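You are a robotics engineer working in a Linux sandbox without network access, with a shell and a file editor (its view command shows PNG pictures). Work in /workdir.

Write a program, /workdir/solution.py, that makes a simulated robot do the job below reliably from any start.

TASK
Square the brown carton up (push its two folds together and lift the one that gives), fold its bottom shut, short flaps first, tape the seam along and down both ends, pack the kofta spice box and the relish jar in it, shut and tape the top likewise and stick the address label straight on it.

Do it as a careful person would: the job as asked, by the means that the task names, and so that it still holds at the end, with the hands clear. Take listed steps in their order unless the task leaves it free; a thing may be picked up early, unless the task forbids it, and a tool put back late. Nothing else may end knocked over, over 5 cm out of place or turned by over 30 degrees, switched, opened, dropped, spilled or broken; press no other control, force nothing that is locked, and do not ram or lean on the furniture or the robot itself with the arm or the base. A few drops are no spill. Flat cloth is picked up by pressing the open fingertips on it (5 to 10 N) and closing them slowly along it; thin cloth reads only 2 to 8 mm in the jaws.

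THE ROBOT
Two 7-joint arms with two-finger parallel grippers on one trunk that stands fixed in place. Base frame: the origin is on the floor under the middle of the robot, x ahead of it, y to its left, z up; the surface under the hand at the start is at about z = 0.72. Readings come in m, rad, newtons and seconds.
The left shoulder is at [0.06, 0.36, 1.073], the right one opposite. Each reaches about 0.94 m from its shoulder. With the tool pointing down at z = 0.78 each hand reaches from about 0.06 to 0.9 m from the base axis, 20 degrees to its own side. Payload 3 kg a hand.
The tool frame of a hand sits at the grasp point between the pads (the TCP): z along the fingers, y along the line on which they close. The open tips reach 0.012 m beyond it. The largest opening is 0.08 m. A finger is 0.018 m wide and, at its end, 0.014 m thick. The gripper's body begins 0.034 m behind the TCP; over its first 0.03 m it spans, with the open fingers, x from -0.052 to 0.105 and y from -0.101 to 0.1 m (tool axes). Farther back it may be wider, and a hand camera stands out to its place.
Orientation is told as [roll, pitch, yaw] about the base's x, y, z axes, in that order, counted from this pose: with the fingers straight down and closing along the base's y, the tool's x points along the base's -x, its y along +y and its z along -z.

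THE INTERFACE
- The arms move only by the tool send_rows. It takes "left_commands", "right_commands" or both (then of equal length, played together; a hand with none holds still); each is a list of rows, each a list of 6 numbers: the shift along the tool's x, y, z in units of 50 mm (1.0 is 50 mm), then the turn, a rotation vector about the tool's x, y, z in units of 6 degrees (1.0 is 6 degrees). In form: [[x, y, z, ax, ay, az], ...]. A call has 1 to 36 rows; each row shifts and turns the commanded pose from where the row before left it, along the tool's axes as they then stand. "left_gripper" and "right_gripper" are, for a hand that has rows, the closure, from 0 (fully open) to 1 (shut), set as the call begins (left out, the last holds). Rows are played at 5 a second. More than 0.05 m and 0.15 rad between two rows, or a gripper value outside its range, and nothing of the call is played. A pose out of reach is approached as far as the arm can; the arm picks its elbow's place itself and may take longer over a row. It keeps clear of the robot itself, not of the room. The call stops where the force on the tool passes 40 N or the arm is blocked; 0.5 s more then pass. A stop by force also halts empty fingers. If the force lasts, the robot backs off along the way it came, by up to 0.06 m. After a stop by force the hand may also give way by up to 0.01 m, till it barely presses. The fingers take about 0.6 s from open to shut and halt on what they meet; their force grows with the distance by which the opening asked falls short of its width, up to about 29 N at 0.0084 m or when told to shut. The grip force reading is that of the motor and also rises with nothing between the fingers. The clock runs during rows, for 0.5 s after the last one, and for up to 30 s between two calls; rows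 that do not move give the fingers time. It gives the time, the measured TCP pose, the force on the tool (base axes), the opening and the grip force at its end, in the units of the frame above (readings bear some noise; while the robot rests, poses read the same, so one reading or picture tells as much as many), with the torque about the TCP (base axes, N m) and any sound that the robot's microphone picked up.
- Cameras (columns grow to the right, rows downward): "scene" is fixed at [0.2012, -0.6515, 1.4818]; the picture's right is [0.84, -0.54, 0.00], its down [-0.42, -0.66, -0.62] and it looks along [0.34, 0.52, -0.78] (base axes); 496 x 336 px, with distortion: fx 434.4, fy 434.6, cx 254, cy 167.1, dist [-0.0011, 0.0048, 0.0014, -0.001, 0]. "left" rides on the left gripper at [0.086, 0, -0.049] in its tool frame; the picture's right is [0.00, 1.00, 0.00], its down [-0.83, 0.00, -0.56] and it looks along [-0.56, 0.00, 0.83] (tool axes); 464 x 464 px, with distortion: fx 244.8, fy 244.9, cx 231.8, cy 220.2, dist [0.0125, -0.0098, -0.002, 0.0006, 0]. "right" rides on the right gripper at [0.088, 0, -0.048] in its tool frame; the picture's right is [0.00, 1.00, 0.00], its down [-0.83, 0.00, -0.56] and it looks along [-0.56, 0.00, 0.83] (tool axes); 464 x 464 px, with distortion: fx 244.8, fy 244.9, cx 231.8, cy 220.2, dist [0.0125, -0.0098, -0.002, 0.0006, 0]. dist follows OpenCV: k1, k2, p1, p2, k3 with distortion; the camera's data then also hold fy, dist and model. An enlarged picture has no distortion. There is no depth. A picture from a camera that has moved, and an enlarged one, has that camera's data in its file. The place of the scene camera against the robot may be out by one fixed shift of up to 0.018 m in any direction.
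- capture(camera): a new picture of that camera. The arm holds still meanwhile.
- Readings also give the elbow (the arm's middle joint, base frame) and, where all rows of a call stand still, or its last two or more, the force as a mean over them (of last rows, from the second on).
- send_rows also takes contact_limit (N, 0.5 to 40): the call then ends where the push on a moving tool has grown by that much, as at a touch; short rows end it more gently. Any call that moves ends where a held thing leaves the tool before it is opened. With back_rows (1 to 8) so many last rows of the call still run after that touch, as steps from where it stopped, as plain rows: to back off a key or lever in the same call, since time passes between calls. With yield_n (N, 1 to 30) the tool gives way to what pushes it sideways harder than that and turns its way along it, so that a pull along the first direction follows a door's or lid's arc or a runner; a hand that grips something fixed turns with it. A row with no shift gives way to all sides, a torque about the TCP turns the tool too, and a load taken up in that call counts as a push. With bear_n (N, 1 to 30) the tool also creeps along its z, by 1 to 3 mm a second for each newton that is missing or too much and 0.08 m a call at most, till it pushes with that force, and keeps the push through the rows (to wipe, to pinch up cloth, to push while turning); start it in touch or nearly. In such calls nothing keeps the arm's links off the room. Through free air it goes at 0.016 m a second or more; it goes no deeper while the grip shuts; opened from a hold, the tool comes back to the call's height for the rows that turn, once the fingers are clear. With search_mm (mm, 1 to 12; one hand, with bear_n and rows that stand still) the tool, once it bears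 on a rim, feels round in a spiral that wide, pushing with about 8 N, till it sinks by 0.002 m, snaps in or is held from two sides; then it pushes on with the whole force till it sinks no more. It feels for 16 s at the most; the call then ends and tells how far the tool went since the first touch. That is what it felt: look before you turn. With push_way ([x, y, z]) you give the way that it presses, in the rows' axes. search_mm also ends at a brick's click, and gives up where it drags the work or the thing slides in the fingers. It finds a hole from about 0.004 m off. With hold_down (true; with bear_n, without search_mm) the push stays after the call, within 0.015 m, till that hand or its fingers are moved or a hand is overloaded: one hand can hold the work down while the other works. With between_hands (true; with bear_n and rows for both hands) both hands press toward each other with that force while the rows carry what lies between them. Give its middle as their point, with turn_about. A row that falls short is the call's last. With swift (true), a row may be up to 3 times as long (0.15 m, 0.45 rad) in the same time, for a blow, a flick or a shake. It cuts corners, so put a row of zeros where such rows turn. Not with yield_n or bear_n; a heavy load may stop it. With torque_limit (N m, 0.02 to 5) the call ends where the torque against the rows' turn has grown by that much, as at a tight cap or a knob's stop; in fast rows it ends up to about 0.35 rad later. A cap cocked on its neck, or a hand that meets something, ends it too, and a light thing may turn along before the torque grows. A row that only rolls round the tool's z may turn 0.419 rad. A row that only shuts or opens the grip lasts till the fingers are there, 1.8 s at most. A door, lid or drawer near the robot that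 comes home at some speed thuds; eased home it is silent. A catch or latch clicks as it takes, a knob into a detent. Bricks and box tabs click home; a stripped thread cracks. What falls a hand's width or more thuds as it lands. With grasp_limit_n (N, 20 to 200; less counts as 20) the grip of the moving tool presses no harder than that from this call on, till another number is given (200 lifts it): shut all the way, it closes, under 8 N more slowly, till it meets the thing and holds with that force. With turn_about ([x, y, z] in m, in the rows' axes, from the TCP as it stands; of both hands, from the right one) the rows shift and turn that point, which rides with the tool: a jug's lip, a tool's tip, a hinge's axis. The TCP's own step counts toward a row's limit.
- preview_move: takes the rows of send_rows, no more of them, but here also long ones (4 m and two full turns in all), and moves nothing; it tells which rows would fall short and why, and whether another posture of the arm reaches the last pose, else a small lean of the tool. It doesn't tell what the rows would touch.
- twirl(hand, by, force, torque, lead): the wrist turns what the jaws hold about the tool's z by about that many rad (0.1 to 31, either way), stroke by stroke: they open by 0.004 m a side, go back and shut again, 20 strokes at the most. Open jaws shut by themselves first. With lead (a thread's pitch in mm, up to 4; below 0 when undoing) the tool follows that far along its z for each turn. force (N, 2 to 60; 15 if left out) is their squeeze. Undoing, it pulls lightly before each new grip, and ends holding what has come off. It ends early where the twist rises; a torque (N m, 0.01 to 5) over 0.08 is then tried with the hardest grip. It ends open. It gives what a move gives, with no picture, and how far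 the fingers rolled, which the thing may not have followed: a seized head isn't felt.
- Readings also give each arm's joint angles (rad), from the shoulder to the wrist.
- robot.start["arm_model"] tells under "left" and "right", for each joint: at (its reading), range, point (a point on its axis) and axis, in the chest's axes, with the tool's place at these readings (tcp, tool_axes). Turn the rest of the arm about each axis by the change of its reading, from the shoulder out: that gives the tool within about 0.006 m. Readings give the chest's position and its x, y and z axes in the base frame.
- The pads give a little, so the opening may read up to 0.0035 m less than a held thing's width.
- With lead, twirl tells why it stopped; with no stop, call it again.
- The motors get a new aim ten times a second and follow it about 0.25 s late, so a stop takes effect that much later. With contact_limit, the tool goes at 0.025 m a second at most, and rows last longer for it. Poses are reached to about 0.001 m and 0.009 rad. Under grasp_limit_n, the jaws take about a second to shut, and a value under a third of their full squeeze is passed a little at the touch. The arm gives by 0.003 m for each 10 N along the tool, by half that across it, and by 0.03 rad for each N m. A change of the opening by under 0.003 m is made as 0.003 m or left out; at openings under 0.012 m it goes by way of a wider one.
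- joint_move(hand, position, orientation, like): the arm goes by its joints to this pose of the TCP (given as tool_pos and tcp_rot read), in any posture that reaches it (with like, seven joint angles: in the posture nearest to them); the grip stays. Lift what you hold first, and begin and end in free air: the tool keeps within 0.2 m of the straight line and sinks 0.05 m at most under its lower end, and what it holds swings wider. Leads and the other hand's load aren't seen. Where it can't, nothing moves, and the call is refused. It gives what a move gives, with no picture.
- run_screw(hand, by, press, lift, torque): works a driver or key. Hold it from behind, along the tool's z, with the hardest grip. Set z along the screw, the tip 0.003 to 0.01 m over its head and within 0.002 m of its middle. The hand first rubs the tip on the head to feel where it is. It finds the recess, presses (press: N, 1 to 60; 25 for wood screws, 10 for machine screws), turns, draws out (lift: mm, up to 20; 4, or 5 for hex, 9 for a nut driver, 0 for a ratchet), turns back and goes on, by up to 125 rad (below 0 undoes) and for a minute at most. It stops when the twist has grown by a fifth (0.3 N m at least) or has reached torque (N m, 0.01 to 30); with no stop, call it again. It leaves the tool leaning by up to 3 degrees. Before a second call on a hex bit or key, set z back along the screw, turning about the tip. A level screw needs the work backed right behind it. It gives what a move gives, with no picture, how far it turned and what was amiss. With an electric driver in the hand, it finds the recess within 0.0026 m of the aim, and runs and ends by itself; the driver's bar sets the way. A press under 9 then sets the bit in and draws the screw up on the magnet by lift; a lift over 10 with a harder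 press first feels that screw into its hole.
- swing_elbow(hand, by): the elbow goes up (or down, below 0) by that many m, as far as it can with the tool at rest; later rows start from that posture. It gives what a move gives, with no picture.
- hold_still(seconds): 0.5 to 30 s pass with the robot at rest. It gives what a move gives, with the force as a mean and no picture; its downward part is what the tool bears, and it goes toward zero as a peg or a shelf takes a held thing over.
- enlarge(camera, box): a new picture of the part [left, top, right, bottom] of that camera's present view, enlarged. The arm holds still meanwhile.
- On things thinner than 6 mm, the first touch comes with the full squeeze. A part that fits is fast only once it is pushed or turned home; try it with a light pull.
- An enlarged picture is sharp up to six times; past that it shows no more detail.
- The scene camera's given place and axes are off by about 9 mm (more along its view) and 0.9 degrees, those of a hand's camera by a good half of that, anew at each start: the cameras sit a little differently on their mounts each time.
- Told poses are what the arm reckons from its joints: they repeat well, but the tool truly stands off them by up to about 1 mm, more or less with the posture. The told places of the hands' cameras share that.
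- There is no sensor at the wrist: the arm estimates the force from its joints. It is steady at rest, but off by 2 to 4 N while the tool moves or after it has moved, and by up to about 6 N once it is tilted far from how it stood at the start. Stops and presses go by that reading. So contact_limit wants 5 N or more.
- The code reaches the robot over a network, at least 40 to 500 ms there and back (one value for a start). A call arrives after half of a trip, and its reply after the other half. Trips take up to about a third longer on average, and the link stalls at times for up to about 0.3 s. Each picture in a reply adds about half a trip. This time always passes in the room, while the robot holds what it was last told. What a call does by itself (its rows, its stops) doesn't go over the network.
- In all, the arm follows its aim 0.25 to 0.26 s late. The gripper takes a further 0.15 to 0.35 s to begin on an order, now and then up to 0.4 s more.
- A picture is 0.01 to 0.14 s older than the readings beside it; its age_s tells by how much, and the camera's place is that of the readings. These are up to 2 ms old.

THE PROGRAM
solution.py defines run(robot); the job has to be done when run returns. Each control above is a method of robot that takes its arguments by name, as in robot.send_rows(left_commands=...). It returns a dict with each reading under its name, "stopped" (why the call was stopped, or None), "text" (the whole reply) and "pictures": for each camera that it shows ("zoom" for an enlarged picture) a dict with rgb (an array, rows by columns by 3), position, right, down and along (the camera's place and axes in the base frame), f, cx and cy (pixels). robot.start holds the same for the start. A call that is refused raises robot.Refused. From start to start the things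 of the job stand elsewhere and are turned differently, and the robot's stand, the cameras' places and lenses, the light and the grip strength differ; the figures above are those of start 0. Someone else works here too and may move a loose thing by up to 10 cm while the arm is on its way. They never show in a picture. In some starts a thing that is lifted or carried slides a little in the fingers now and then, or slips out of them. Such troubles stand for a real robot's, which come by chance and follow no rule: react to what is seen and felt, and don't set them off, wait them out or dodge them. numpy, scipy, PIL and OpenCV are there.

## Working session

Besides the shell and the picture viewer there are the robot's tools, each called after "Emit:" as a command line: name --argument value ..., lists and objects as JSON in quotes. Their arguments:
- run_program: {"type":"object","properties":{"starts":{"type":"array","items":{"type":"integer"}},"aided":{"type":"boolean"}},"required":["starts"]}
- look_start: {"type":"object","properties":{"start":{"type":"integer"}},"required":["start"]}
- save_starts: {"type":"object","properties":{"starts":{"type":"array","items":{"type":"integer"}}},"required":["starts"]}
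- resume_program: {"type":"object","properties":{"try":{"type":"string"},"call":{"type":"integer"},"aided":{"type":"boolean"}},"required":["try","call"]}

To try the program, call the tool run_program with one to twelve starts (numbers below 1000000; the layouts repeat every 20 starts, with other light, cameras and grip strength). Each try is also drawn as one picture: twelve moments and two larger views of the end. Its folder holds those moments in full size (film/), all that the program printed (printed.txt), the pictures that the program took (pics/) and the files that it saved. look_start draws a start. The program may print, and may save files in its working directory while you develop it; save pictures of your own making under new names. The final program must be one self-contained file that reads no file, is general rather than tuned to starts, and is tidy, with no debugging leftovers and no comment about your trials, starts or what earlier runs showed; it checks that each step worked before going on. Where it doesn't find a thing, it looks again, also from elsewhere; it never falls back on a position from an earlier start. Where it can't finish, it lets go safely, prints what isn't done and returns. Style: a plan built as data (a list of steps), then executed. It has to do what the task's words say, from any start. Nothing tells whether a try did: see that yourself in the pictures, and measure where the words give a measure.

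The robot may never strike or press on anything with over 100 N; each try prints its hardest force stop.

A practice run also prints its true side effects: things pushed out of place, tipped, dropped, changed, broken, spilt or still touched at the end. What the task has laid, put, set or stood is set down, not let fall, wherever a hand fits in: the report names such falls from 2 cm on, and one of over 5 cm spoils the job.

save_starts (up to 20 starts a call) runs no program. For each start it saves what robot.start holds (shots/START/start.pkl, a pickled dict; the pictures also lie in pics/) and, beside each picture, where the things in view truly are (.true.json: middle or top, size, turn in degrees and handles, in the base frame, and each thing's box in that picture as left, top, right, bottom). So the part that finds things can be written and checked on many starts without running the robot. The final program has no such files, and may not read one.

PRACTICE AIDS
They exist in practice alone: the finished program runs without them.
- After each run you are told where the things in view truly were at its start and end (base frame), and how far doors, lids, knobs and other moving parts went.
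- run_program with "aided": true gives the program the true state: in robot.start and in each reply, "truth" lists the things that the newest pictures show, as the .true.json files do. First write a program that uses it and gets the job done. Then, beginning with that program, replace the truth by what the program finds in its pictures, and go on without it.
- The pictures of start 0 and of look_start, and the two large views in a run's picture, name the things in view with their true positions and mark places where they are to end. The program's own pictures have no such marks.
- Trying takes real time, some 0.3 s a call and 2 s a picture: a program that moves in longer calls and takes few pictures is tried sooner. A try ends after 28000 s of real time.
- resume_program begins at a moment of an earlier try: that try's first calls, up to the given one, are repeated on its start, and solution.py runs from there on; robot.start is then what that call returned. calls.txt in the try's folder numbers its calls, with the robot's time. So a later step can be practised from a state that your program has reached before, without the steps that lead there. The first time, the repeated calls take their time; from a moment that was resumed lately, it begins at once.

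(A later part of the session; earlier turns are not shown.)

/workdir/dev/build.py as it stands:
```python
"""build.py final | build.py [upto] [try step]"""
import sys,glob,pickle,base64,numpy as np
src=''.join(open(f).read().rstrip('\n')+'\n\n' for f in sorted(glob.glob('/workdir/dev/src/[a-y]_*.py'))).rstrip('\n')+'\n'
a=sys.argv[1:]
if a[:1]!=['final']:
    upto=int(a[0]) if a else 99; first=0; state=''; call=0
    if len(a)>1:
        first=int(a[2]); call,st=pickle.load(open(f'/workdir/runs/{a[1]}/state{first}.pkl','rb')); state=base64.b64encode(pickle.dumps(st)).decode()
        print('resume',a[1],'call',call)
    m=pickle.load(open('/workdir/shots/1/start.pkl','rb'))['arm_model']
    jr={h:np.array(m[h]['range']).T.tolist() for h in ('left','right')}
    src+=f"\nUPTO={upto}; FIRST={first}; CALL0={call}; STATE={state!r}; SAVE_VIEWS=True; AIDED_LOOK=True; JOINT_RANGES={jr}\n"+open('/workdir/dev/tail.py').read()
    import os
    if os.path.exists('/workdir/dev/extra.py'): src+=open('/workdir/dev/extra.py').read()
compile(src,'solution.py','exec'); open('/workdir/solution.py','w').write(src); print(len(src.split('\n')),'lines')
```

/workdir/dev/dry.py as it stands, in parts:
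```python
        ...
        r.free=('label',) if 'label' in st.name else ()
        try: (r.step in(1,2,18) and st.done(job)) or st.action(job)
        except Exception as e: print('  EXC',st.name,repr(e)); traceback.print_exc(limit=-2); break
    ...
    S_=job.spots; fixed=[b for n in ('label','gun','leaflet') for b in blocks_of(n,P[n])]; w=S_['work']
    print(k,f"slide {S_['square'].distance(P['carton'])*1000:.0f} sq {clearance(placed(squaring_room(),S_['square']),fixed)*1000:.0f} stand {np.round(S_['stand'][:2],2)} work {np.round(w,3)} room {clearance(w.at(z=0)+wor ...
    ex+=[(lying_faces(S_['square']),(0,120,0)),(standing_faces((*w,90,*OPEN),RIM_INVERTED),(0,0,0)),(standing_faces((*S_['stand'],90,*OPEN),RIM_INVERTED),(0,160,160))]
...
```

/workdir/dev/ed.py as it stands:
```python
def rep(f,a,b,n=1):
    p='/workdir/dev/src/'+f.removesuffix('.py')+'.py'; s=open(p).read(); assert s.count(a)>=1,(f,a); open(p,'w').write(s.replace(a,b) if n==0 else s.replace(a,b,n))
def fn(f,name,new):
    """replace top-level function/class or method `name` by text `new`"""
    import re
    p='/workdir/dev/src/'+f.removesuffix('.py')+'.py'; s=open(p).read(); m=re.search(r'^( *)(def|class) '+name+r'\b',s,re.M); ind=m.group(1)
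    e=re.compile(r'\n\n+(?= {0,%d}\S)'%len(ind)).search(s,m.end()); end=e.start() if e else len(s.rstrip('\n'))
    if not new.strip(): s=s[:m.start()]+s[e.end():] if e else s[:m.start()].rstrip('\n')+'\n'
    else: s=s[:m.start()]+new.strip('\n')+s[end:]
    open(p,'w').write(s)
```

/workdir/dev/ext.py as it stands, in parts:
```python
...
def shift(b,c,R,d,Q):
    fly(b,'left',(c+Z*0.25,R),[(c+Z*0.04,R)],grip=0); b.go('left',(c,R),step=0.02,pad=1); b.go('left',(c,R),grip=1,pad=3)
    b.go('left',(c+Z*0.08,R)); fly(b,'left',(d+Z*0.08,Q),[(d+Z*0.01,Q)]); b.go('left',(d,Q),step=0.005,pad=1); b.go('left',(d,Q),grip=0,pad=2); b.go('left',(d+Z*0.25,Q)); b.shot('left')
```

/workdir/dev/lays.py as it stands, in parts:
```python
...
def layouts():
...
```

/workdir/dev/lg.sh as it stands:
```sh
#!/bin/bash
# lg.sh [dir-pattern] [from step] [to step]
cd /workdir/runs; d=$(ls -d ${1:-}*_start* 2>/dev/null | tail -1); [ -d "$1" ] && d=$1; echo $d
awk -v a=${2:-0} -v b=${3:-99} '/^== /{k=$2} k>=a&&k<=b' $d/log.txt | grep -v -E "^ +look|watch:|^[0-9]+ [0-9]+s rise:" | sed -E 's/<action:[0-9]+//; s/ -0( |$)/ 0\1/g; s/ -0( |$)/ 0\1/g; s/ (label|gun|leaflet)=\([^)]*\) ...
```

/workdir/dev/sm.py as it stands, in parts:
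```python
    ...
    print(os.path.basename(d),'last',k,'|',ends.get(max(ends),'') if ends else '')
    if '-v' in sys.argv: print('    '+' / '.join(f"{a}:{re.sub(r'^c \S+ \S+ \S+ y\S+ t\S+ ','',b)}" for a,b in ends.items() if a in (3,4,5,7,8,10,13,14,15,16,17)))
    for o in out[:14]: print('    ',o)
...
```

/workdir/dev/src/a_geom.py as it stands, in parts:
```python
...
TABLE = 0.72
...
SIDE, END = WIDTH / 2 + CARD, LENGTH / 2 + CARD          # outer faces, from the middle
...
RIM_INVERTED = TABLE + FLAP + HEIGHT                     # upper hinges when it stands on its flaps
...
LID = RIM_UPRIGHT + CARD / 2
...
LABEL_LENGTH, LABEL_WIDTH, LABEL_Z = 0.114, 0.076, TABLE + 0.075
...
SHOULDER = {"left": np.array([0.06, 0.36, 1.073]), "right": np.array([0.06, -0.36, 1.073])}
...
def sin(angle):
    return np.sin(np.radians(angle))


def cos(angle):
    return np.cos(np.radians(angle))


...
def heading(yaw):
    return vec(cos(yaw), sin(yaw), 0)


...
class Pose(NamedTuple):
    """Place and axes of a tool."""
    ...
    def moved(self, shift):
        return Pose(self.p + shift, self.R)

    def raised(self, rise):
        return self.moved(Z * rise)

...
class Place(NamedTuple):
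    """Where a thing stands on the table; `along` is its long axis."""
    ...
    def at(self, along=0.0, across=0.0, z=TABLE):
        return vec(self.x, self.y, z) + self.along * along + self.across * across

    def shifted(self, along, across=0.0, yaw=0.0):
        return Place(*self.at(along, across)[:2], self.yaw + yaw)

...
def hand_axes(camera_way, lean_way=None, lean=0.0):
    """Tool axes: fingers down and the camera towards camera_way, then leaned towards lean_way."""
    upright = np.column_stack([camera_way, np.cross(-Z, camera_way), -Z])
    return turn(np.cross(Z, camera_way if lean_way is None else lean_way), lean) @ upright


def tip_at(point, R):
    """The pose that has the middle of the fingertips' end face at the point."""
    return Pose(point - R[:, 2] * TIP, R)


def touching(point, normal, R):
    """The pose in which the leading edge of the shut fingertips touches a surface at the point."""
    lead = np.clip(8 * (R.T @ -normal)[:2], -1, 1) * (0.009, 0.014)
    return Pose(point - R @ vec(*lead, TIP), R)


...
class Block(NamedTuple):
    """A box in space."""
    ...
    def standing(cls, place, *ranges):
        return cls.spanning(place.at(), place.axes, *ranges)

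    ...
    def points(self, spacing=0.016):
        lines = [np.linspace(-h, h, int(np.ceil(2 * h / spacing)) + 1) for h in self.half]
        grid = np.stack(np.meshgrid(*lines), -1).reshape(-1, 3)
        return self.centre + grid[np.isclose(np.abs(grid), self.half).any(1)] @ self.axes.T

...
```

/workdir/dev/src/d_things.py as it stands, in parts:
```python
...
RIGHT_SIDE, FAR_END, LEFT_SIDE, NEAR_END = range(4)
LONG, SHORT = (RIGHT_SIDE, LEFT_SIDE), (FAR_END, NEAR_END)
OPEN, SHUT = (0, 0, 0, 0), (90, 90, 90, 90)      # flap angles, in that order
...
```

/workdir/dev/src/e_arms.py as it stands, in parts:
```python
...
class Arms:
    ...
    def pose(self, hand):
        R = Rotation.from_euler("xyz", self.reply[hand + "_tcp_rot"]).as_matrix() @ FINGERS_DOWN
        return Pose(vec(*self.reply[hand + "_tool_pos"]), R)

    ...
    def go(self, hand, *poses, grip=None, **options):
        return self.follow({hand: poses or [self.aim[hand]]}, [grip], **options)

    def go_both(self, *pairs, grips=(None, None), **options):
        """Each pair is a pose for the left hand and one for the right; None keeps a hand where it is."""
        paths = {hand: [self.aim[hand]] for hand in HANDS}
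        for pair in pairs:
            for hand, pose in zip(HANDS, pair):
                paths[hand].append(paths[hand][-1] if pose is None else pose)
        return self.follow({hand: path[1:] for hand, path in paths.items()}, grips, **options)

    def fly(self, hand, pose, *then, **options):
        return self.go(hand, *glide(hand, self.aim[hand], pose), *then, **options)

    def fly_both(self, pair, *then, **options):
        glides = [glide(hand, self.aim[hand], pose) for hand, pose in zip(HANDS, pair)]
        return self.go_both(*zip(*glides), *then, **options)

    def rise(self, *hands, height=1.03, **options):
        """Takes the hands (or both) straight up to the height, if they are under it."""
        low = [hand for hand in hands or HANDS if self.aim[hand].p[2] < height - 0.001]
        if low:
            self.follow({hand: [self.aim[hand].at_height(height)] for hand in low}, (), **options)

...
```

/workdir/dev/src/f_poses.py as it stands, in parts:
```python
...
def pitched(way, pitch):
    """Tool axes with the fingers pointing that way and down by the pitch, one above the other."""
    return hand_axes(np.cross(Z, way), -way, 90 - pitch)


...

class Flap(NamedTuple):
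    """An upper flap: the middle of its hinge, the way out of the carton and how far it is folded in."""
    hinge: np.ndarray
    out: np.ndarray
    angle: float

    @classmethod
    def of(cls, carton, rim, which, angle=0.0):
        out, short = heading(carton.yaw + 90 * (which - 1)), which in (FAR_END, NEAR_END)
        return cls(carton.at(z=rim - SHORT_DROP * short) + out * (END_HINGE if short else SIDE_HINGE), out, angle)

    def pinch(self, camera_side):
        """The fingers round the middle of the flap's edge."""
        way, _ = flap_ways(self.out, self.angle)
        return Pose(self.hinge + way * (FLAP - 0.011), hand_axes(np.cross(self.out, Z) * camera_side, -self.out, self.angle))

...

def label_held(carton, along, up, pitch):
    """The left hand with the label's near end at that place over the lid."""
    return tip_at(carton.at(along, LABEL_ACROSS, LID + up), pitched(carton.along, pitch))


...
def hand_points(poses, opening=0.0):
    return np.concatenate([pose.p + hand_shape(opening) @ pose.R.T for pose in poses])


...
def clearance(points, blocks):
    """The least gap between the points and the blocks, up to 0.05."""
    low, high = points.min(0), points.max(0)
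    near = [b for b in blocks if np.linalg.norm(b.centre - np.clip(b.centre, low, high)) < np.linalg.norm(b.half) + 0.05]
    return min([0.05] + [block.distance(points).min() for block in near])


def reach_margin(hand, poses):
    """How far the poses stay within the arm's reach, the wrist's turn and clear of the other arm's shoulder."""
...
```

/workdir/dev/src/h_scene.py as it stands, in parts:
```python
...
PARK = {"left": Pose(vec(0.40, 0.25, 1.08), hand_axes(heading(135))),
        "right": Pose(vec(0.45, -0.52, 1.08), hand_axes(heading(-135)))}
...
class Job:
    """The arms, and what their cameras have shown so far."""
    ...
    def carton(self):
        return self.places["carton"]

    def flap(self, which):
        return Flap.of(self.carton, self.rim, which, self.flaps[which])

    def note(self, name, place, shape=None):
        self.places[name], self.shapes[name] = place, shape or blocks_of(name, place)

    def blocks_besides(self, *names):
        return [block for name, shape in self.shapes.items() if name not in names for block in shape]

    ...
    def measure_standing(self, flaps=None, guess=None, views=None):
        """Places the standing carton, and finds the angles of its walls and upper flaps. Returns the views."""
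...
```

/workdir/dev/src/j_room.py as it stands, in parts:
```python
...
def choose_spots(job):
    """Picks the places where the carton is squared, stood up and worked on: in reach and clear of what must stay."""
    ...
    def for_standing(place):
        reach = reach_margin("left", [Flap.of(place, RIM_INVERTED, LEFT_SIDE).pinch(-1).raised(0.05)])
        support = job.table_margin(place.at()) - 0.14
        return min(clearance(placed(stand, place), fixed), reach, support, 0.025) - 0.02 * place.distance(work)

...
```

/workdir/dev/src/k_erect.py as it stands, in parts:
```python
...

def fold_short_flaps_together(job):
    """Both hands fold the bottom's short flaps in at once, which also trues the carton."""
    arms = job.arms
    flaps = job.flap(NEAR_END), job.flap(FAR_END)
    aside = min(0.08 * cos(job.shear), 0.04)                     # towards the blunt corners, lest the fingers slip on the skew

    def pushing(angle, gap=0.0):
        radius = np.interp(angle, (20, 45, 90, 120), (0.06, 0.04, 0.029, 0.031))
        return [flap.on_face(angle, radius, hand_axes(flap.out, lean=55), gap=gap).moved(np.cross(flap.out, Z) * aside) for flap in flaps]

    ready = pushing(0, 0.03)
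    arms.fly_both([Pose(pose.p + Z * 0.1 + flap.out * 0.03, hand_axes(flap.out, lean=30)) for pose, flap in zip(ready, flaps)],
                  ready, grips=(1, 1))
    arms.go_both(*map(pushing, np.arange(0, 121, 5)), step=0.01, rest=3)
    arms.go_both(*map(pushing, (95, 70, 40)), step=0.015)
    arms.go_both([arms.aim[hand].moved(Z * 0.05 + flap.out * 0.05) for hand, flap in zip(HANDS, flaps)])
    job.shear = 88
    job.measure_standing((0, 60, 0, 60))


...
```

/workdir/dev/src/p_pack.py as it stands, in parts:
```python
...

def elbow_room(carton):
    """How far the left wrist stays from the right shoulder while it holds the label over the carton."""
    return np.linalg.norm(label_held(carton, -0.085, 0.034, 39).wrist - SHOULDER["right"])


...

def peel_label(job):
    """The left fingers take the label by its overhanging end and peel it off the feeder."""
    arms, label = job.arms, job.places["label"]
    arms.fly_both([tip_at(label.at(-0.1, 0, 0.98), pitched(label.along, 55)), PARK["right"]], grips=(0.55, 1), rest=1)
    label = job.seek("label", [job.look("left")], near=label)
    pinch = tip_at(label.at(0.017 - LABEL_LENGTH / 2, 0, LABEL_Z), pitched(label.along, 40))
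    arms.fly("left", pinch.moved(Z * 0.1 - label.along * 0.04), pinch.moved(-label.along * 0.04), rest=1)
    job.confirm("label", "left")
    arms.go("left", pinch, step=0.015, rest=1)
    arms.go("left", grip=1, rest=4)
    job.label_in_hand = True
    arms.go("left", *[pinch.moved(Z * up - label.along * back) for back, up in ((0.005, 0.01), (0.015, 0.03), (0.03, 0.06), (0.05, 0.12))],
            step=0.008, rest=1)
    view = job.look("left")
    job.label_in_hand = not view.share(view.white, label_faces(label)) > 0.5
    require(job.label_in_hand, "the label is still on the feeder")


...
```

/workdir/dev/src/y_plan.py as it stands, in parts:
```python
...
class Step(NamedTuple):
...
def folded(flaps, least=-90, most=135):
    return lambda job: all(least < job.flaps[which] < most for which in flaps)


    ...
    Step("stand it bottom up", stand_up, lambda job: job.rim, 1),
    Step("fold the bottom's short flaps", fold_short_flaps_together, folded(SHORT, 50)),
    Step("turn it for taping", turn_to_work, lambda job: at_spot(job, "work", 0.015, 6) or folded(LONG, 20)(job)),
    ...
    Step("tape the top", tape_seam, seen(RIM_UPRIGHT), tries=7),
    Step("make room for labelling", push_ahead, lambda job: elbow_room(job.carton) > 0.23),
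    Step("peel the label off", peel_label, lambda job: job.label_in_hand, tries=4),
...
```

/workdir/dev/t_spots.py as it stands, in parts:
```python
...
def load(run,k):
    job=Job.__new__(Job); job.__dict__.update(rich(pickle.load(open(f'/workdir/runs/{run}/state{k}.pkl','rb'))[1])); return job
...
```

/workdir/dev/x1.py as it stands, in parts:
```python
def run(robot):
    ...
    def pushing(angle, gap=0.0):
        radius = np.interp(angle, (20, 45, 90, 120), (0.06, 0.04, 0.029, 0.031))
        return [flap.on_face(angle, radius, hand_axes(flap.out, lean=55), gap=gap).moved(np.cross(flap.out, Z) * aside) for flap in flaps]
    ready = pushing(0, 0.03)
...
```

Emit:
resume_program --try "093_start57" --call 89 --aided true

```text
start 57: the program ran to its end; ended at 209 s after 24 calls; force stops 1, the hardest at 44 N; side effects: kit carton left bottom is still touched; kit carton right bottom is still touched; kit carton front bottom is still touched; picture: runs/094_start57/film.png
truly, at the start (base frame, m): brown carton middle [0.514, -0.127, 0.722], turned -87.0 degrees; kofta spice box middle [0.6, 0.2, 0.74], turned -64.0 degrees; brown carton inside top [0.47, -0.13, 0.798], turned -87.0 degrees; relish jar middle [0.393, 0.045, 0.752], turned -58.0 degrees; address label middle [0.594, 0.065, 0.795], turned -88.0 degrees; label feeder middle [0.62, 0.066, 0.757], turned -88.0 degrees; brown carton back wall middle [0.521, -0.277, 0.731], turned to 178.0 degrees (shut 90.0, open 0.0); brown carton right wall middle [0.523, -0.312, 0.724], turned to 2.0 degrees (shut 90.0, open 0.0); brown carton back top flap middle [0.61, -0.273, 0.731], turned to 0.0 degrees (shut 90.0, open 0.0); brown carton right top flap middle [0.608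, -0.308, 0.724], turned to -0.0 degrees (shut 90.0, open 0.0); brown carton back bottom flap middle [0.433, -0.281, 0.731], turned to 0.0 degrees (shut 90.0, open 0.0); brown carton right bottom flap middle [0.438, -0.316, 0.724], turned to -0.0 degrees (shut 90.0, open 0.0); red tape gun middle [0.492, -0.5, 0.749], turned 10.0 degrees; leaflet middle [0.8, -0.184, 0.853], turned -88.0 degrees; brown carton left top flap middle [0.597, -0.088, 0.728], turned to 0.0 degrees (shut 90.0, open 0.0); brown carton front top flap middle [0.603, -0.123, 0.722], turned to 0.0 degrees (shut 90.0, open 0.0)
truly, at the end (base frame, m): brown carton middle [0.411, -0.125, 0.846], turned -91.0 degrees; kofta spice box middle [0.609, 0.268, 0.74], turned 45.0 degrees; brown carton inside top [0.488, -0.126, 0.891], turned -91.0 degrees; relish jar middle [0.4, 0.239, 0.752], turned -58.0 degrees; address label middle [0.594, 0.065, 0.795], turned -88.0 degrees; brown carton left bottom flap middle [0.487, -0.053, 0.912], turned to 59.9 degrees (shut 90.0, open 0.0); brown carton right bottom flap middle [0.489, -0.21, 0.911], turned to 62.3 degrees (shut 90.0, open 0.0); brown carton right wall middle [0.486, -0.244, 0.846], turned to 85.5 degrees (shut 90.0, open 0.0); brown carton left wall middle [0.49, -0.02, 0.846], turned to 85.5 degrees (shut 90.0, open 0.0); brown carton back bottom flap middle [0.567, -0.139, 0.935], turned to -3.6 degrees (shut 90.0, open 0.0); brown carton front bottom flap middle [0.409, -0.125, 0.935], turned to -3.3 degrees (shut 90.0, open 0.0); brown carton back wall middle [0.564, -0.139, 0.846], turned to 94.5 degrees (shut 90.0, open 0.0); brown carton right top flap middle [0.485, -0.244, 0.762], turned to -0.0 degrees (shut 90.0, open 0.0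); brown carton left top flap middle [0.49, -0.02, 0.762], turned to 0.0 degrees (shut 90.0, open 0.0); brown carton front top flap middle [0.412, -0.125, 0.758], turned to 1.5 degrees (shut 90.0, open 0.0); brown carton back top flap middle [0.563, -0.139, 0.758], turned to 1.5 degrees (shut 90.0, open 0.0)
truly, parts that move: brown carton back wall turns from 90 (shut) to 0 (open) degrees: 178 at the start, 94.5 to 178 on the way, 94.5 at the end; brown carton right wall turns from 90 (shut) to 0 (open) degrees: 2 at the start, 2 to 85.5 on the way, 85.5 at the end; brown carton back top flap turns from 90 (shut) to 0 (open) degrees: 0 at the start, 0 to 1.8 on the way, 1.5 at the end; brown carton right top flap turns from 90 (shut) to 0 (open) degrees: -0 at the start, -0 to -0 on the way, -0 at the end; brown carton back bottom flap turns from 90 (shut) to 0 (open) degrees: 0 at the start, -13.8 to 0 on the way, -3.6 at the end; brown carton right bottom flap turns from 90 (shut) to 0 (open) degrees: -0 at the start, -0 to 62.3 on the way, 62.3 at the end; brown carton left top flap turns from 90 (shut) to 0 (open) degrees: 0 at the start, 0 to 0 on the way, 0 at the end; brown carton front top flap turns from 90 (shut) to 0 (open) degrees: 0 at the start, 0 to 1.9 on the way, 1.5 at the end
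```

```bash
cd /workdir/runs; cut -c1-200 094_start57/log.txt; ls 094_start57/pics | tail -30
```

```text
90 194s run:2081<<module>:74 |L 508 25 954 F -2 2 -1 w0.0 e-5 |R 462 -294 953 F -1 -0 -0 w0.0 e22 tw-1.4 | c 411 -111 846 y-89 t90 w71 b 0 0 0 0 t 0 0 1 0 
91 196s run:2083<<module>:74 |L 508 -5 953 F -2 0 -1 w0.0 e-6 |R 462 -264 953 F -1 -1 -2 w0.0 e22 tw-1.4 | = 
0 c 411 -111 846 y-89 t90 w71 b 0 0 0 0 t 0 0 1 0
93 197s run:2083<<module>:74 |L 509 -14 953 F -2 2 -1 w0.0 e-6 |R 462 -254 952 F -1 -4 -1 w0.0 e22 tw-1.4 | c 411 -110 846 y-90 t90 w71 b 5 5 0 0 t 0 0 1 0 
10 c 411 -110 846 y-90 t90 w71 b 5 5 0 0 t 0 0 1 0
95 199s run:2083<<module>:74 |L 510 -23 951 F -4 8 2 w0.0 e-7 |R 462 -245 951 F 0 -6 3 w0.0 e22 tw-1.4 | c 413 -106 846 y-92 t90 w71 b 14 12 -2 -2 t 0 0 1 1 
20 c 413 -106 846 y-92 t90 w71 b 14 12 -2 -2 t 0 0 1 1
97 200s run:2083<<module>:74 |L 510 -29 945 F -3 8 8 w0.0 e-7 |R 462 -238 943 F 1 -6 6 w0.0 e22 tw-1.4 | c 413 -107 846 y-92 t90 w72 b 21 21 -5 -5 t 0 0 1 1 
30 c 413 -108 846 y-92 t90 w72 b 21 21 -5 -5 t 0 0 1 1
99 201s run:2083<<module>:74 |L 510 -38 940 F -3 8 -1 w0.0 e-8 |R 462 -229 940 F 0 -8 -2 w0.0 e22 tw-1.4 | c 411 -116 847 y-92 t90 w79 b 35 32 -5 -4 t 0 0 1 1 
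40 c 411 -116 847 y-92 t90 w79 b 35 32 -5 -4 t 0 0 1 1
102 203s run:2083<<module>:74 |L 510 -42 937 F -2 9 6 w0.0 e-8 |R 462 -226 936 F 0 -6 8 w0.0 e22 tw-1.5 | c 410 -116 846 y-92 t90 w80 b 41 37 -6 -4 t 0 0 2 1 
50 c 410 -116 846 y-92 t90 w80 b 41 37 -6 -4 t 0 0 2 1
104 204s run:2083<<module>:74 |L 509 -46 933 F -4 6 12 w0.0 e-8 |R 462 -222 932 F 2 -4 15 w0.0 e22 tw-1.5 | c 410 -116 846 y-92 t90 w80 b 48 45 -8 -6 t 0 0 2 1 
60 c 410 -116 846 y-92 t90 w80 b 48 45 -8 -6 t 0 0 2 1
107 206s run:2083<<module>:74 |L 510 -48 930 F -5 4 17 w0.0 e-8 |R 462 -221 927 F 1 -2 22 w0.0 e21 tw-1.6 | c 411 -116 846 y-92 t90 w80 b 54 53 -10 -9 t 0 0 2 2 
70 c 411 -116 846 y-92 t90 w80 b 54 53 -10 -9 t 0 0 2 2
110 207s run:2083<<module>:74 |L 510 -49 927 F -5 1 23 w0.0 e-8 |R 462 -221 923 F 2 1 30 w0.0 e22 tw-1.6 | c 411 -117 846 y-92 t90 w80 b 59 59 -12 -12 t 0 0 1 2 
80 c 411 -117 846 y-92 t90 w80 b 59 59 -12 -12 t 0 0 1 2
113 209s run:2083<<module>:74 |L 512 -47 927 F -2 6 3 w0.0 e-8 |R 464 -222 922 F -1 -4 4 w0.0 e22 tw-1.6 | c 411 -125 846 y-91 t90 w86 b 60 62 -3 -4 t 0 0 2 2  STOP stopped in row 2 (right hand): the 
T stopped in row 2 (right hand): the force on the tool passed its limit at 44 N (the readings are from after the stop); the commanded pose is now the measured one
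114_scene.json
114_scene.png
117_scene.json
117_scene.png
119_scene.json
119_scene.png
121_scene.json
121_scene.png
123_scene.json
123_scene.png
125_scene.json
125_scene.png
126_right.json
126_right.png
128_scene.json
128_scene.png
130_scene.json
130_scene.png
131_right.json
131_right.png
133_scene.json
133_scene.png
134_right.json
134_right.png
136_scene.json
136_scene.png
137_right.json
137_right.png
```

```bash
cd /workdir/dev; cat > /tmp/e.py <<'E'
from ed import *
rep('f_poses','''class Flap(NamedTuple):''','''def astride_corners(carton, shear, gap=0.0):
    """Both hands, a little open, each with its fingertips round a sharp corner of the inverted carton."""
    poses = []
    for side in (-1, 1):
        out = heading(carton.yaw + 34) * side
        corner = carton.at(side * (END + SIDE * cos(shear)), side * SIDE * sin(shear), RIM_INVERTED - 0.03)
        poses.append(touching(corner + out * (gap - 0.011), out, hand_axes(out, lean=50)))
    return poses


class Flap(NamedTuple):''')
rep('k_erect','''def fold_short_flaps_together(job):
    """Both hands fold the bottom's short flaps in at once, which also trues the carton."""
    arms = job.arms
    flaps = job.flap(NEAR_END), job.flap(FAR_END)
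    aside = min(0.08 * cos(job.shear), 0.04)                     # towards the blunt corners, lest the fingers slip on the skew
''','''def true_up(job):
    """Both hands squeeze the standing carton, which has sagged askew, square again by its sharp corners."""
    arms, corners = job.arms, partial(astride_corners, job.carton)
    ready = corners(job.shear, 0.025)
    arms.fly_both([pose.raised(0.14) for pose in ready], ready, grips=(0.72, 0.72))
    arms.go_both(*map(corners, np.linspace(job.shear, 98, 10)), step=0.005, rest=2)
    arms.go_both(corners(85), corners(85, 0.025), step=0.008)
    job.shear = 84
    job.measure_standing()


def fold_short_flaps_together(job):
    """Both hands fold the bottom's short flaps in at once, so that their pushes cancel."""
    arms = job.arms
    flaps = job.flap(NEAR_END), job.flap(FAR_END)
''')
rep('k_erect','''gap=gap).moved(np.cross(flap.out, Z) * aside) for flap in flaps]''','''gap=gap) for flap in flaps]''')
rep('y_plan','''    Step("fold the bottom's short flaps", fold_short_flaps_together, folded(SHORT, 50)),''','''    Step("true its corners", true_up, lambda job: job.shear > 81),
    Step("fold the bottom's short flaps", fold_short_flaps_together, folded(SHORT, 50), 1),''')
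rep('j_room','''        reach = reach_margin("left", [Flap.of(place, RIM_INVERTED, LEFT_SIDE).pinch(-1).raised(0.05)])''','''        reach = reach_margin("left", [Flap.of(place, RIM_INVERTED, LEFT_SIDE).pinch(-1).raised(0.05), astride_corners(place, 70, 0.025)[0]])''')
E
python /tmp/e.py 2>&1 || PYTHONPATH=. python /tmp/e.py; grep -n "ready_to_shut, 5" src/y_plan.py; python build.py 7 093_start57 5
```

```text
Traceback (most recent call last):
  File "/tmp/e.py", line 1, in <module>
    from ed import *
ModuleNotFoundError: No module named 'ed'
45:    Step("raise the top's long flaps", raise_long_flaps, ready_to_shut, 5),
resume 093_start57 call 89
2089 lines
```

Emit:
resume_program --try "093_start57" --call 89 --aided true

```text
start 57: the program ran to its end; ended at 246 s after 20 calls; force stops 0; side effects: none; picture: runs/095_start57/film.png
truly, at the start (base frame, m): brown carton middle [0.514, -0.127, 0.722], turned -87.0 degrees; kofta spice box middle [0.6, 0.2, 0.74], turned -64.0 degrees; brown carton inside top [0.47, -0.13, 0.798], turned -87.0 degrees; relish jar middle [0.393, 0.045, 0.752], turned -58.0 degrees; address label middle [0.594, 0.065, 0.795], turned -88.0 degrees; label feeder middle [0.62, 0.066, 0.757], turned -88.0 degrees; brown carton back wall middle [0.521, -0.277, 0.731], turned to 178.0 degrees (shut 90.0, open 0.0); brown carton right wall middle [0.523, -0.312, 0.724], turned to 2.0 degrees (shut 90.0, open 0.0); brown carton back top flap middle [0.61, -0.273, 0.731], turned to 0.0 degrees (shut 90.0, open 0.0); brown carton right top flap middle [0.608, -0.308, 0.724], turned to -0.0 degrees (shut 90.0, open 0.0); brown carton back bottom flap middle [0.433, -0.281, 0.731], turned to 0.0 degrees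 (shut 90.0, open 0.0); brown carton right bottom flap middle [0.438, -0.316, 0.724], turned to -0.0 degrees (shut 90.0, open 0.0); red tape gun middle [0.492, -0.5, 0.749], turned 10.0 degrees; leaflet middle [0.8, -0.184, 0.853], turned -88.0 degrees; brown carton left top flap middle [0.597, -0.088, 0.728], turned to 0.0 degrees (shut 90.0, open 0.0); brown carton front top flap middle [0.603, -0.123, 0.722], turned to 0.0 degrees (shut 90.0, open 0.0)
truly, at the end (base frame, m): brown carton middle [0.404, -0.138, 0.846], turned -87.0 degrees; kofta spice box middle [0.609, 0.268, 0.74], turned 45.0 degrees; brown carton inside top [0.481, -0.134, 0.891], turned -87.0 degrees; relish jar middle [0.4, 0.239, 0.752], turned -58.0 degrees; address label middle [0.594, 0.065, 0.795], turned -88.0 degrees; brown carton front bottom flap middle [0.404, -0.138, 0.935], turned to -0.5 degrees (shut 90.0, open 0.0); brown carton right bottom flap middle [0.486, -0.213, 0.911], turned to 62.3 degrees (shut 90.0, open 0.0); brown carton left bottom flap middle [0.477, -0.056, 0.912], turned to 61.1 degrees (shut 90.0, open 0.0); brown carton back bottom flap middle [0.558, -0.131, 0.935], turned to -0.1 degrees (shut 90.0, open 0.0); brown carton right wall middle [0.487, -0.246, 0.846], turned to 89.2 degrees (shut 90.0, open 0.0); brown carton left wall middle [0.475, -0.023, 0.846], turned to 89.2 degrees (shut 90.0, open 0.0); brown carton back wall middle [0.558, -0.132, 0.846], turned to 90.8 degrees (shut 90.0, open 0.0); brown carton right top flap middle [0.487, -0.246, 0.762], turned to -0.0 degrees (shut 90.0, open 0.0); brown carton left top flap middle [0.475, -0.023, 0.762], turned to 0.0 degrees (shut 90.0, open 0.0); brown carton front top flap middle [0.405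, -0.138, 0.758], turned to 1.0 degrees (shut 90.0, open 0.0); brown carton back top flap middle [0.558, -0.132, 0.758], turned to 0.2 degrees (shut 90.0, open 0.0)
truly, parts that move: brown carton back wall turns from 90 (shut) to 0 (open) degrees: 178 at the start, 77.9 to 178 on the way, 90.8 at the end; brown carton right wall turns from 90 (shut) to 0 (open) degrees: 2 at the start, 2 to 102.1 on the way, 89.2 at the end; brown carton back top flap turns from 90 (shut) to 0 (open) degrees: 0 at the start, 0 to 0.3 on the way, 0.2 at the end; brown carton right top flap turns from 90 (shut) to 0 (open) degrees: -0 at the start, -0 to -0 on the way, -0 at the end; brown carton back bottom flap turns from 90 (shut) to 0 (open) degrees: 0 at the start, -0.1 to 0 on the way, -0.1 at the end; brown carton right bottom flap turns from 90 (shut) to 0 (open) degrees: -0 at the start, -0 to 118.7 on the way, 62.3 at the end; brown carton left top flap turns from 90 (shut) to 0 (open) degrees: 0 at the start, 0 to 0 on the way, 0 at the end; brown carton front top flap turns from 90 (shut) to 0 (open) degrees: 0 at the start, 0 to 1.3 on the way, 1 at the end
Stopped, as end of the practice. Not done: turn it for taping; fold the bottom's long flaps; tape the bottom;
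```

```bash
cd /workdir/dev; W=230 ./lg.sh 095_start57 4 7
```

```text
095_start57
== 5 true its corners (call 89)
90 198s true_up:1492 |L 391 25 867 F -2 1 -2 w22.1 e-47 j5:0.28 tw1.8 |R 577 -295 867 F 0 -1 0 w22.1 e-26 tw-0.7 | c 411 -111 846 y-89 t90 w71 b 0 0 0 0 t 0 0 1 0 
91 202s true_up:1493 |L 403 -31 868 F -3 1 -2 w22.4 e-49 j5:0.30 tw1.9 |R 566 -238 867 F 0 -2 -1 w22.4 e-23 | c 410 -155 846 y-87 t90 w102 b 0 0 0 0 t 0 0 1 0 
92 204s true_up:1494 |L 388 6 868 F -3 2 -3 w22.1 e-49 j5:0.28 tw1.8 |R 580 -277 867 F -1 -1 0 w22.1 e-25 tw-0.7 | c 407 -139 846 y-88 t90 w91 b 0 0 0 0 t 0 0 1 0 
   cpu 5s  carton=(0.484,-0.135,-87)[-0,0,1] jar=(0.401,0.239,0)[1,0] box=(0.610,0.268,45)[1,-1,0] sh 91 fl 1 1 0 1 | c 407 -139 846 y-88 t90 w91 b 0 0 0 0 t 0 0 1 0
== 6 fold the bottom's short flaps (call 97)
98 218s park:1129 |L 400 249 1079 F -1 0 -2 w79.9 e-32 |R 450 -519 1079 F 0 0 0 w79.9 e16 | = 
99 220s take_posture:814<untwist:1136 |L 400 250 1080 F -1 0 -1 w79.9 e0 | = 
100 222s take_posture:814<untwist:1136 |R 450 -520 1080 F -1 0 -1 w79.9 e0 | = 
101 225s fold_short_flaps_together:1509 |L 477 23 952 F -2 2 0 w0.0 e-4 |R 492 -293 952 F 0 -1 -2 w0.0 e-2 | = 
102 232s fold_short_flaps_together:1511 |L 480 -48 894 F -2 -1 3 w0.0 e-9 |R 489 -222 894 F -1 1 2 w0.0 e-3 | c 408 -138 846 y-88 t90 w90 b 117 119 0 0 t 0 0 1 0 
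103 233s fold_short_flaps_together:1512 |L 480 -43 939 F -3 1 -2 w0.0 e-7 |R 490 -227 939 F 0 0 -1 w0.0 e-2 | c 404 -138 846 y-87 t90 w89 b 61 62 0 0 t 0 0 1 0 
104 235s fold_short_flaps_together:1513 |L 477 7 989 F -3 2 -2 w0.0 e-3 |R 491 -276 990 F -1 -1 -2 w0.0 e-0 | = 
   cpu 5s  carton=(0.481,-0.135,-86)[-0,0,1] jar=(0.401,0.239,0)[1,0] box=(0.610,0.268,45)[1,-1,0] sh 89 fl 1 64 -1 62 | c 404 -138 846 y-87 t90 w89 b 61 62 0 0 t 0 0 1 0
== 7 turn it for taping (call 109)
```

```bash
cd /workdir/dev; cat > /tmp/e.py <<'E'
from ed import *
rep('f_poses','heading(carton.yaw + 34) * side','heading(carton.yaw + 30) * side')
rep('f_poses','out, hand_axes(out, lean=50)))','out, hand_axes(out, lean=45)))')
rep('k_erect','np.linspace(job.shear, 98, 10)','np.linspace(job.shear, 96, 10)')
E
PYTHONPATH=. python /tmp/e.py; sed -i "s/first=int(a\[2\]); call,st=pickle.load(open(f'\/workdir\/runs\/{a\[1\]}\/state{first}.pkl','rb'))/first=int(a[-1]); call,st=pickle.load(open(f'\/workdir\/runs\/{a[1]}\/state{a[2]}.pkl','rb'))/" build.py; grep -n "first=int" build.py; cat lays.py | head -40; cat lib.py | head; cat > t_peel.py <<'E'
from lays import *
L=layouts()
import pickle,os
out={}
for k in range(20):
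    job=Job.__new__(Job); job.places={}; job.shapes={}; P=dict(L[k]); job.table=P.pop('table')
    for n,p in P.items(): job.note(n,p)
    choose_spots(job); out[k]=job.spots; w=job.spots['work']; label=P['label']
    pinch = tip_at(label.at(0.017 - LABEL_LENGTH / 2, 0, LABEL_Z), pitched(label.along, 40))
    pts=hand_points([pinch,pinch.moved(-label.along*.04)],0.036)
    way = next((way for way in np.arange(0.0, 0.08, 0.01) if elbow_room(w.shifted(way)) > 0.245), 0.08)
    blk=lambda c:[Block.standing(c,(-END,END),(-SIDE,SIDE),(0,LID-TABLE))]
    fixed=job.blocks_besides('carton','jar','box')
    print(k,np.round(w,2),'stand',np.round(job.spots['stand'][:2],2),'label',np.round(label,2),f'elbow {elbow_room(w):.3f} way {way:.2f} peel {clearance(pts,blk(w)):.3f} after {clearance(pts,blk(w.shifted(way))):.3f} fixed {clearance(blk(w.shifted(way))[0].points(),fixed):.3f}',flush=True)
pickle.dump({k:{a:tuple(b) for a,b in v.items()} for k,v in out.items()},open('spots.pkl','wb'))
E
python t_peel.py
```

```text
8:        first=int(a[-1]); call,st=pickle.load(open(f'/workdir/runs/{a[1]}/state{a[2]}.pkl','rb')); state=base64.b64encode(pickle.dumps(st)).decode()
from lib import *
import json,os
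EDGE={0:(.354,.398),1:(.354,.394),2:(.302,.398),3:(.306,.446),4:(.302,.346),5:(.354,.498),6:(.402,.446),7:(.302,.346),8:(.302,.446),9:(.406,.394),18:(.402,.394)}
def layouts():
    L={}
    for k in range(20):
        T={}
        for f in glob.glob(f'/workdir/shots/{k}/pics/*.true.json'):
            for x in json.load(open(f))['things']: T[x['name']]=x
        if k<10: T.update(pickle.load(open(f'/workdir/runs/052_start{k}/L3.pkl','rb'))[1])
        P={n:true_place(T,n) for n in ('carton','label','gun','leaflet','jar','box')}
        if k in EDGE: P['table']=Place(*EDGE[k])
        for f in sorted([f for f in glob.glob('/workdir/runs/*_start*/state1.pkl') if f[14:17]>='075']):
            if int(f.split('_start')[1].split('/')[0])%20==k:
                for n,v in pickle.load(open(f,'rb'))[1]['places'].items():
                    if P.get(n) is None or n=='leaflet': P[n]=Place(*v[1])
                P['table']=Place(*pickle.load(open(f,'rb'))[1]['table'][1])
        if k==11 and not P['gun']: P['gun']=Place(.452,-.475,31)
        if k==6 and not P['leaflet']: P['leaflet']=Place(.83,-.25,0)
        P.setdefault('table',None)
        if P['table'] is None: P['table']=Place(round((P['carton'].x-.2)/.05)*.05+(.05 if k==11 else 0),.4)
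        if P['gun'] is None: P['gun']=Place(P['carton'].x,-.62,15)
        if P['leaflet'] is None: P['leaflet']=Place(P['carton'].x+.22,-.25,0)
        L[k]=P
    return L
S=290
def px(p): return np.rint(np.stack([(0.55-p[...,1])*S,(1.05-p[...,0])*S],-1)*16).astype(np.int32)
def paint(P,extra=()):
    im=np.full((int(.85*S),int(1.35*S),3),235,np.uint8); t=P['table']
    cv2.fillConvexPoly(im,px(quad(t.at(),t.along*.9,-t.across*1.4)),(190,190,190),shift=4)
    for f in lying_faces(P['carton']): cv2.fillConvexPoly(im,px(f),(190,150,100),shift=4)
    for n,c in (('leaflet',(255,255,255)),('label',(60,60,70)),('gun',(200,40,40)),('jar',(250,220,0)),('box',(230,140,0))):
        for f in block_faces(n,P[n]): cv2.fillConvexPoly(im,px(f),c,shift=4)
    for faces,c in extra:
        for f in faces: cv2.polylines(im,[px(f)],True,c,1,cv2.LINE_AA,4)
    for x,y in ((.5,0),(.5,-.2),(.5,-.4)): cv2.circle(im,tuple(int(v) for v in px(vec(x,y,0))//16),1,(0,0,255))
    im[0]=0; im[:,0]=0
    return im
if __name__=='__main__':
    ims=[]
import glob,pickle,sys,time
exec(compile(''.join(open(f).read().rstrip('\n')+'\n\n' for f in sorted(glob.glob('/workdir/dev/src/[a-y]_*.py'))),'/workdir/solution.py','exec'))
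np.set_printoptions(precision=4, suppress=True, linewidth=200)
CAM_P,CAM_R=CAMERA
def mkview(p,mount=None,grey=None,opening=0.08):
    v=View(p,np.zeros(6) if mount is None else mount,grey); R=v.told_axes@CAM_R.T; v.hide(hand_blocks(Pose(v.told_place-R@CAM_P,R),opening,False)); return v
def true_place(T,name):
    n,d={'carton':('brown carton',0),'label':('address label',90),'jar':('relish jar',0),'box':('kofta spice box',0),'gun':('red tape gun',0),'leaflet':('leaflet',90)}[name]
    if n not in T: return None
    p=Place(*T[n]['centre'][:2],T[n]['yaw']+d)
0 [ 0.52 -0.19 20.  ] stand [ 0.52 -0.14] label [  0.63   0.12 -28.  ] elbow 0.247 way 0.00 peel 0.050 after 0.050 fixed 0.050
1 [ 0.52 -0.19 20.  ] stand [ 0.52 -0.14] label [0.64 0.08 0.  ] elbow 0.247 way 0.00 peel 0.050 after 0.050 fixed 0.050
2 [ 0.49 -0.16 30.  ] stand [ 0.48 -0.16] label [  0.61   0.1  -22.  ] elbow 0.228 way 0.02 peel 0.050 after 0.050 fixed 0.050
3 [ 0.52 -0.19 20.  ] stand [ 0.5  -0.16] label [0.6  0.13 0.  ] elbow 0.247 way 0.00 peel 0.050 after 0.050 fixed 0.050
4 [ 0.49 -0.19 25.  ] stand [ 0.48 -0.18] label [ 0.65  0.   25.  ] elbow 0.217 way 0.03 peel -0.006 after -0.006 fixed 0.029
5 [ 0.55 -0.13 30.  ] stand [ 0.54 -0.12] label [ 0.68  0.13 -5.  ] elbow 0.292 way 0.00 peel 0.050 after 0.050 fixed 0.050
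6 [ 0.55 -0.16 20.  ] stand [ 0.58 -0.06] label [0.7  0.13 0.  ] elbow 0.287 way 0.00 peel 0.050 after 0.050 fixed 0.050
7 [ 0.47 -0.24 30.  ] stand [ 0.46 -0.2 ] label [ 0.59 -0.02 -2.  ] elbow 0.188 way 0.07 peel 0.045 after 0.045 fixed -0.009
8 [ 0.48 -0.19 30.  ] stand [ 0.48 -0.18] label [0.54 0.1  7.  ] elbow 0.207 way 0.05 peel 0.050 after 0.050 fixed 0.050
9 [ 0.56 -0.14 15.  ] stand [ 0.56 -0.1 ] label [ 0.72  0.04 11.  ] elbow 0.312 way 0.00 peel 0.016 after 0.016 fixed 0.042
10 [ 0.55 -0.16 20.  ] stand [ 0.56 -0.12] label [0.7  0.03 0.  ] elbow 0.287 way 0.00 peel 0.031 after 0.031 fixed 0.037
11 [ 0.46 -0.16 30.  ] stand [ 0.46 -0.16] label [ 0.57  0.11 -6.  ] elbow 0.203 way 0.05 peel 0.050 after 0.050 fixed 0.028
12 [ 0.56 -0.14 15.  ] stand [ 0.56 -0.1 ] label [ 0.74  0.02 22.  ] elbow 0.312 way 0.00 peel -0.009 after -0.009 fixed 0.050
13 [ 0.54 -0.17 25.  ] stand [ 0.52 -0.14] label [ 0.59  0.15 21.  ] elbow 0.266 way 0.00 peel 0.050 after 0.050 fixed 0.050
14 [ 0.53 -0.16 20.  ] stand [ 0.52 -0.14] label [  0.71   0.02 -19.  ] elbow 0.270 way 0.00 peel 0.046 after 0.046 fixed 0.050
15 [ 0.56 -0.14 15.  ] stand [ 0.56 -0.1 ] label [ 0.76  0.03 -4.  ] elbow 0.312 way 0.00 peel 0.021 after 0.021 fixed 0.050
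16 [ 0.58 -0.14 15.  ] stand [ 0.6  -0.06] label [0.8  0.13 6.  ] elbow 0.328 way 0.00 peel 0.050 after 0.050 fixed 0.050
17 [ 0.48 -0.16 30.  ] stand [ 0.48 -0.16] label [0.59 0.06 2.  ] elbow 0.219 way 0.03 peel 0.050 after 0.050 fixed 0.024
18 [ 0.55 -0.16 20.  ] stand [ 0.58 -0.08] label [ 0.66  0.12 20.  ] elbow 0.287 way 0.00 peel 0.050 after 0.050 fixed 0.050
19 [ 0.52 -0.19 20.  ] stand [ 0.52 -0.14] label [0.64 0.09 7.  ] elbow 0.247 way 0.00 peel 0.050 after 0.050 fixed 0.050
```

```bash
cd /workdir/dev; cat > t_peel.py <<'E'
from lays import *
L=layouts()
import pickle,os
SP=pickle.load(open('spots.pkl','rb'))
for k in (4,7,9,12):
    job=Job.__new__(Job); job.places={}; job.shapes={}; P=dict(L[k]); job.table=P.pop('table')
    for n,p in P.items(): job.note(n,p)
    w=Place(*SP[k]['work']); label=P['label']
    pinch = tip_at(label.at(0.017 - LABEL_LENGTH / 2, 0, LABEL_Z), pitched(label.along, 40))
    pts=hand_points([pinch,pinch.moved(-label.along*.04)],0.036)
    blk=lambda c:[Block.standing(c,(-END,END),(-SIDE,SIDE),(0,LID-TABLE))]
    print(k,w)
    for a in np.arange(0.08,-0.001,-0.02):
        print(f'{a:.2f}',' | '.join(f"{elbow_room(c)*1000:.0f} {clearance(pts,blk(c))*1000:3.0f} "+'%3.0f%s'%min((clearance(blk(c)[0].points(),job.shapes[n])*1000,n[:2]) for n in ('label','gun','leaflet')) for c in [w.shifted(a,b) for b in np.arange(0.04,-0.061,-0.02)]))
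E
python t_peel.py; grep -h -A12 "^== 19" /workdir/runs/0[89]*_start7/log.txt | cut -c1-200 | head -30
```

```text
4 Place(x=np.float64(0.49000000000000005), y=np.float64(-0.18999999999999995), yaw=25)
0.08 297 -35  -2la | 295 -15  -2la | 294  -6  -2la | 294  -6   3la | 296  13   6la | 299  33  -1le
0.06 278 -35  -1la | 276 -15  -1la | 275  -6  -1la | 275  -6   7la | 277  13  23la | 280  33  16le
0.04 259 -35  19la | 257 -15  19la | 255  -6  19la | 256  -6  20la | 258  13  33la | 261  33  33le
0.02 241 -35  39la | 238 -15  39la | 236  -6  39la | 237  -6  40la | 239  13  47la | 242  33  50gu
-0.00 222 -35  50gu | 219 -15  50gu | 217  -6  50gu | 218  -6  50gu | 220  13  50gu | 224  33  50gu
7 Place(x=np.float64(0.47000000000000003), y=np.float64(-0.235), yaw=30)
0.08 253   7 -30la | 255  27 -30la | 259  45 -14la | 265  50   3la | 272  50  20la | 280  50  20le
0.06 234   8 -16la | 236  27 -18la | 241  45  -4la | 247  50  13la | 254  50  30la | 263  50  39le
0.04 215   8  -2la | 218  27  -1la | 223  45   7la | 229  50  24la | 237  50  41la | 246  50  50gu
0.02 196   8   6la | 200  27  16la | 205  45  18la | 212  50  35la | 220  50  50gu | 230  50  50gu
-0.00 178   8  25la | 182  27  34la | 188  45  36la | 195  50  47la | 204  50  50gu | 215  50  50gu
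9 Place(x=np.float64(0.56), y=np.float64(-0.1449999999999999), yaw=15)
0.08 399  -6 -23la | 392  -4 -18la | 386  16   2la | 380  36  22la | 376  50  42la | 372  50  50gu
0.06 381  -6  -5la | 373  -4  -4la | 367  16   3la | 361  36  23la | 357  50  43la | 353  50  50gu
0.04 363  -6  -2la | 355  -4   7la | 348  16  15la | 342  36  28la | 338  50  46la | 334  50  50gu
0.02 346  -6  12la | 337  -4  14la | 330  16  30la | 324  36  42la | 319  50  50gu | 315  50  50gu
-0.00 328  -6  32la | 320  -4  33la | 312  16  42la | 305  36  50gu | 300  50  50gu | 296  50  50gu
12 Place(x=np.float64(0.56), y=np.float64(-0.1449999999999999), yaw=15)
0.08 399 -45 -11la | 392 -28  -8la | 386  -9  -6la | 380  -6  -3la | 376  11  16la | 372  31  36la
0.06 381 -46  -2la | 373 -29  -2la | 367  -9  -2la | 361  -6  16la | 357  11  23la | 353  31  40la
0.04 363 -46   5la | 355 -29   7la | 348  -9  10la | 342  -6  18la | 338  11  37la | 334  31  50gu
0.02 346 -46  25la | 337 -29  27la | 330  -9  30la | 324  -6  34la | 319  11  46la | 315  31  50gu
-0.00 328 -46  45la | 320 -29  47la | 312  -9  50la | 305  -6  50gu | 300  11  50gu | 296  31  50gu
== 19 peel the label off (call 406)
407 994s peel_label:1674<action:1939 |L 473 -22 987 F -1 0 -0 w35.9 e3 |R 450 -520 1079 F -2 1 -1 w0.0 e-0 | = 
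   look v408l peel_label:1675<action:1939
409 998s peel_label:1677<action:1939 |L 492 -19 800 F -2 2 -1 w35.9 e7 | = 
   look v410l confirm:1120<peel_label:1678
   fit confirm:1120<peel_label:1678 [ 0.5855 -0.0232 -2.5083] 0.81
411 1000s peel_label:1679<action:1939 |L 533 -20 800 F -2 -0 -1 w35.9 e6 | = 
412 1003s peel_label:1680<action:1939 |L 532 -20 806 F -8 4 11 w5.1 e6 | =  *label 588 -23 799 y-92 t0
413 1007s peel_label:1681<action:1939 |L 483 -20 920 F -3 2 -2 w0.4 e5 | =  *label 524 -21 875 y-92 t51
   look v414l peel_label:1683<action:1939
   share 0.06
   cpu 0s  carton=(0.530,-0.203,27)[-2,-0,-1] label=(0.585,-0.023,-3)[62,1,-1] gun=(0.473,-0.552,14)[-0,1,0] leaflet=(0.738,-0.308,12)[-0,-5,-1] jar=(0.550,0.120,0)[56,394] box=(0.398,0.211,-0)[-59,41
== 20 stick the label on (call 415)
```

```bash
cd /workdir/dev; cat > /tmp/e.py <<'E'
from ed import *
import re
rep('f_poses','''def label_held(carton, along, up, pitch):''','''def label_pinch(label, back=0.0):
    """The left hand round the label's overhanging end, or that far short of it."""
    return tip_at(label.at(0.017 - LABEL_LENGTH / 2 - back, 0, LABEL_Z), pitched(label.along, 40))


def label_held(carton, along, up, pitch):''')
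s=open('src/p_pack.py').read()
a=s.index('def elbow_room'); b=s.index('def peel_label')
s=s[:a]+'''def labelling_shift(job):
    """How far the shut carton is to go right and ahead, so that the left arm has room to peel and lay the label."""
    peeling = hand_points([label_pinch(job.places["label"], back) for back in (0, 0.04)], 0.036)

    def worth(shift):
        place = job.carton.shifted(shift[1], -shift[0])
        shut = Block.standing(place, (-END, END), (-SIDE, SIDE), (0, LID - TABLE))
        wrist_room = np.linalg.norm(label_held(place, -0.085, 0.034, 39).wrist - SHOULDER["right"]) - 0.225
        room = min(wrist_room, clearance(peeling, [shut]), clearance(shut.points(), job.blocks_besides("carton")))
        return min(room, 0.02) - 0.05 * sum(shift)

    return max(product(np.arange(0, 0.09, 0.01), repeat=2), key=worth)


def push_aside(job):
    """The open left fingers push the shut carton by its left wall, then by its near end."""
    arms, carton = job.arms, job.carton
    for way, out, wall in zip(labelling_shift(job), (carton.across, -carton.along), (SIDE, END)):
        if way > 0:
            touch = Pose(carton.at(z=job.rim - 0.018) + out * (wall + 0.011), hand_axes(out, lean=8))
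            ready = touch.moved(out * 0.012)
            arms.rise()
            arms.fly_both([ready.raised(0.12), PARK["right"]], (ready, None), grips=(0.15, None))
            arms.go("left", touch.moved(-out * way), step=0.005, rest=1)
            arms.go("left", ready.moved(-out * way))
            carton = Place(*(carton.at() - out * way)[:2], carton.yaw)
    job.measure_standing(SHUT, carton)


'''+s[b:]
open('src/p_pack.py','w').write(s)
rep('p_pack','''    pinch = tip_at(label.at(0.017 - LABEL_LENGTH / 2, 0, LABEL_Z), pitched(label.along, 40))
    arms.fly("left", pinch.moved(Z * 0.1 - label.along * 0.04), pinch.moved(-label.along * 0.04), rest=1)
''','''    ready, pinch = label_pinch(label, 0.04), label_pinch(label)
    arms.fly("left", ready.raised(0.1), ready, rest=1)
''')
rep('y_plan','push_ahead, lambda job: elbow_room(job.carton) > 0.23)','push_aside, lambda job: max(labelling_shift(job)) < 0.015)')
E
PYTHONPATH=. python /tmp/e.py; sed -i 's/ elbow {elbow_room(job.carton)\*1000:.0f}//; s/r.step in(1,2,18)/r.step in(1,2,19)/' dry.py; sed -i 's/k>(10 if s\[0\]==.box. else 11)/k>(11 if s[0]=="box" else 12)/; s/k>=18)/k>=19)/; s/(3,4,5,7,8,10,13,14,15,16,17)/(3,4,5,6,8,9,11,14,15,16,17,18)/' sm.py; python build.py 99 091_start52 19 19; (python dry.py kin 0 1 2 3 4 5 6 7 8 9 > /tmp/d1.txt 2>&1 &) ; (python dry.py kin 10 11 12 13 14 15 16 17 18 19 > /tmp/d2.txt 2>&1 &)
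```

```text
resume 091_start52 call 349
2104 lines
```

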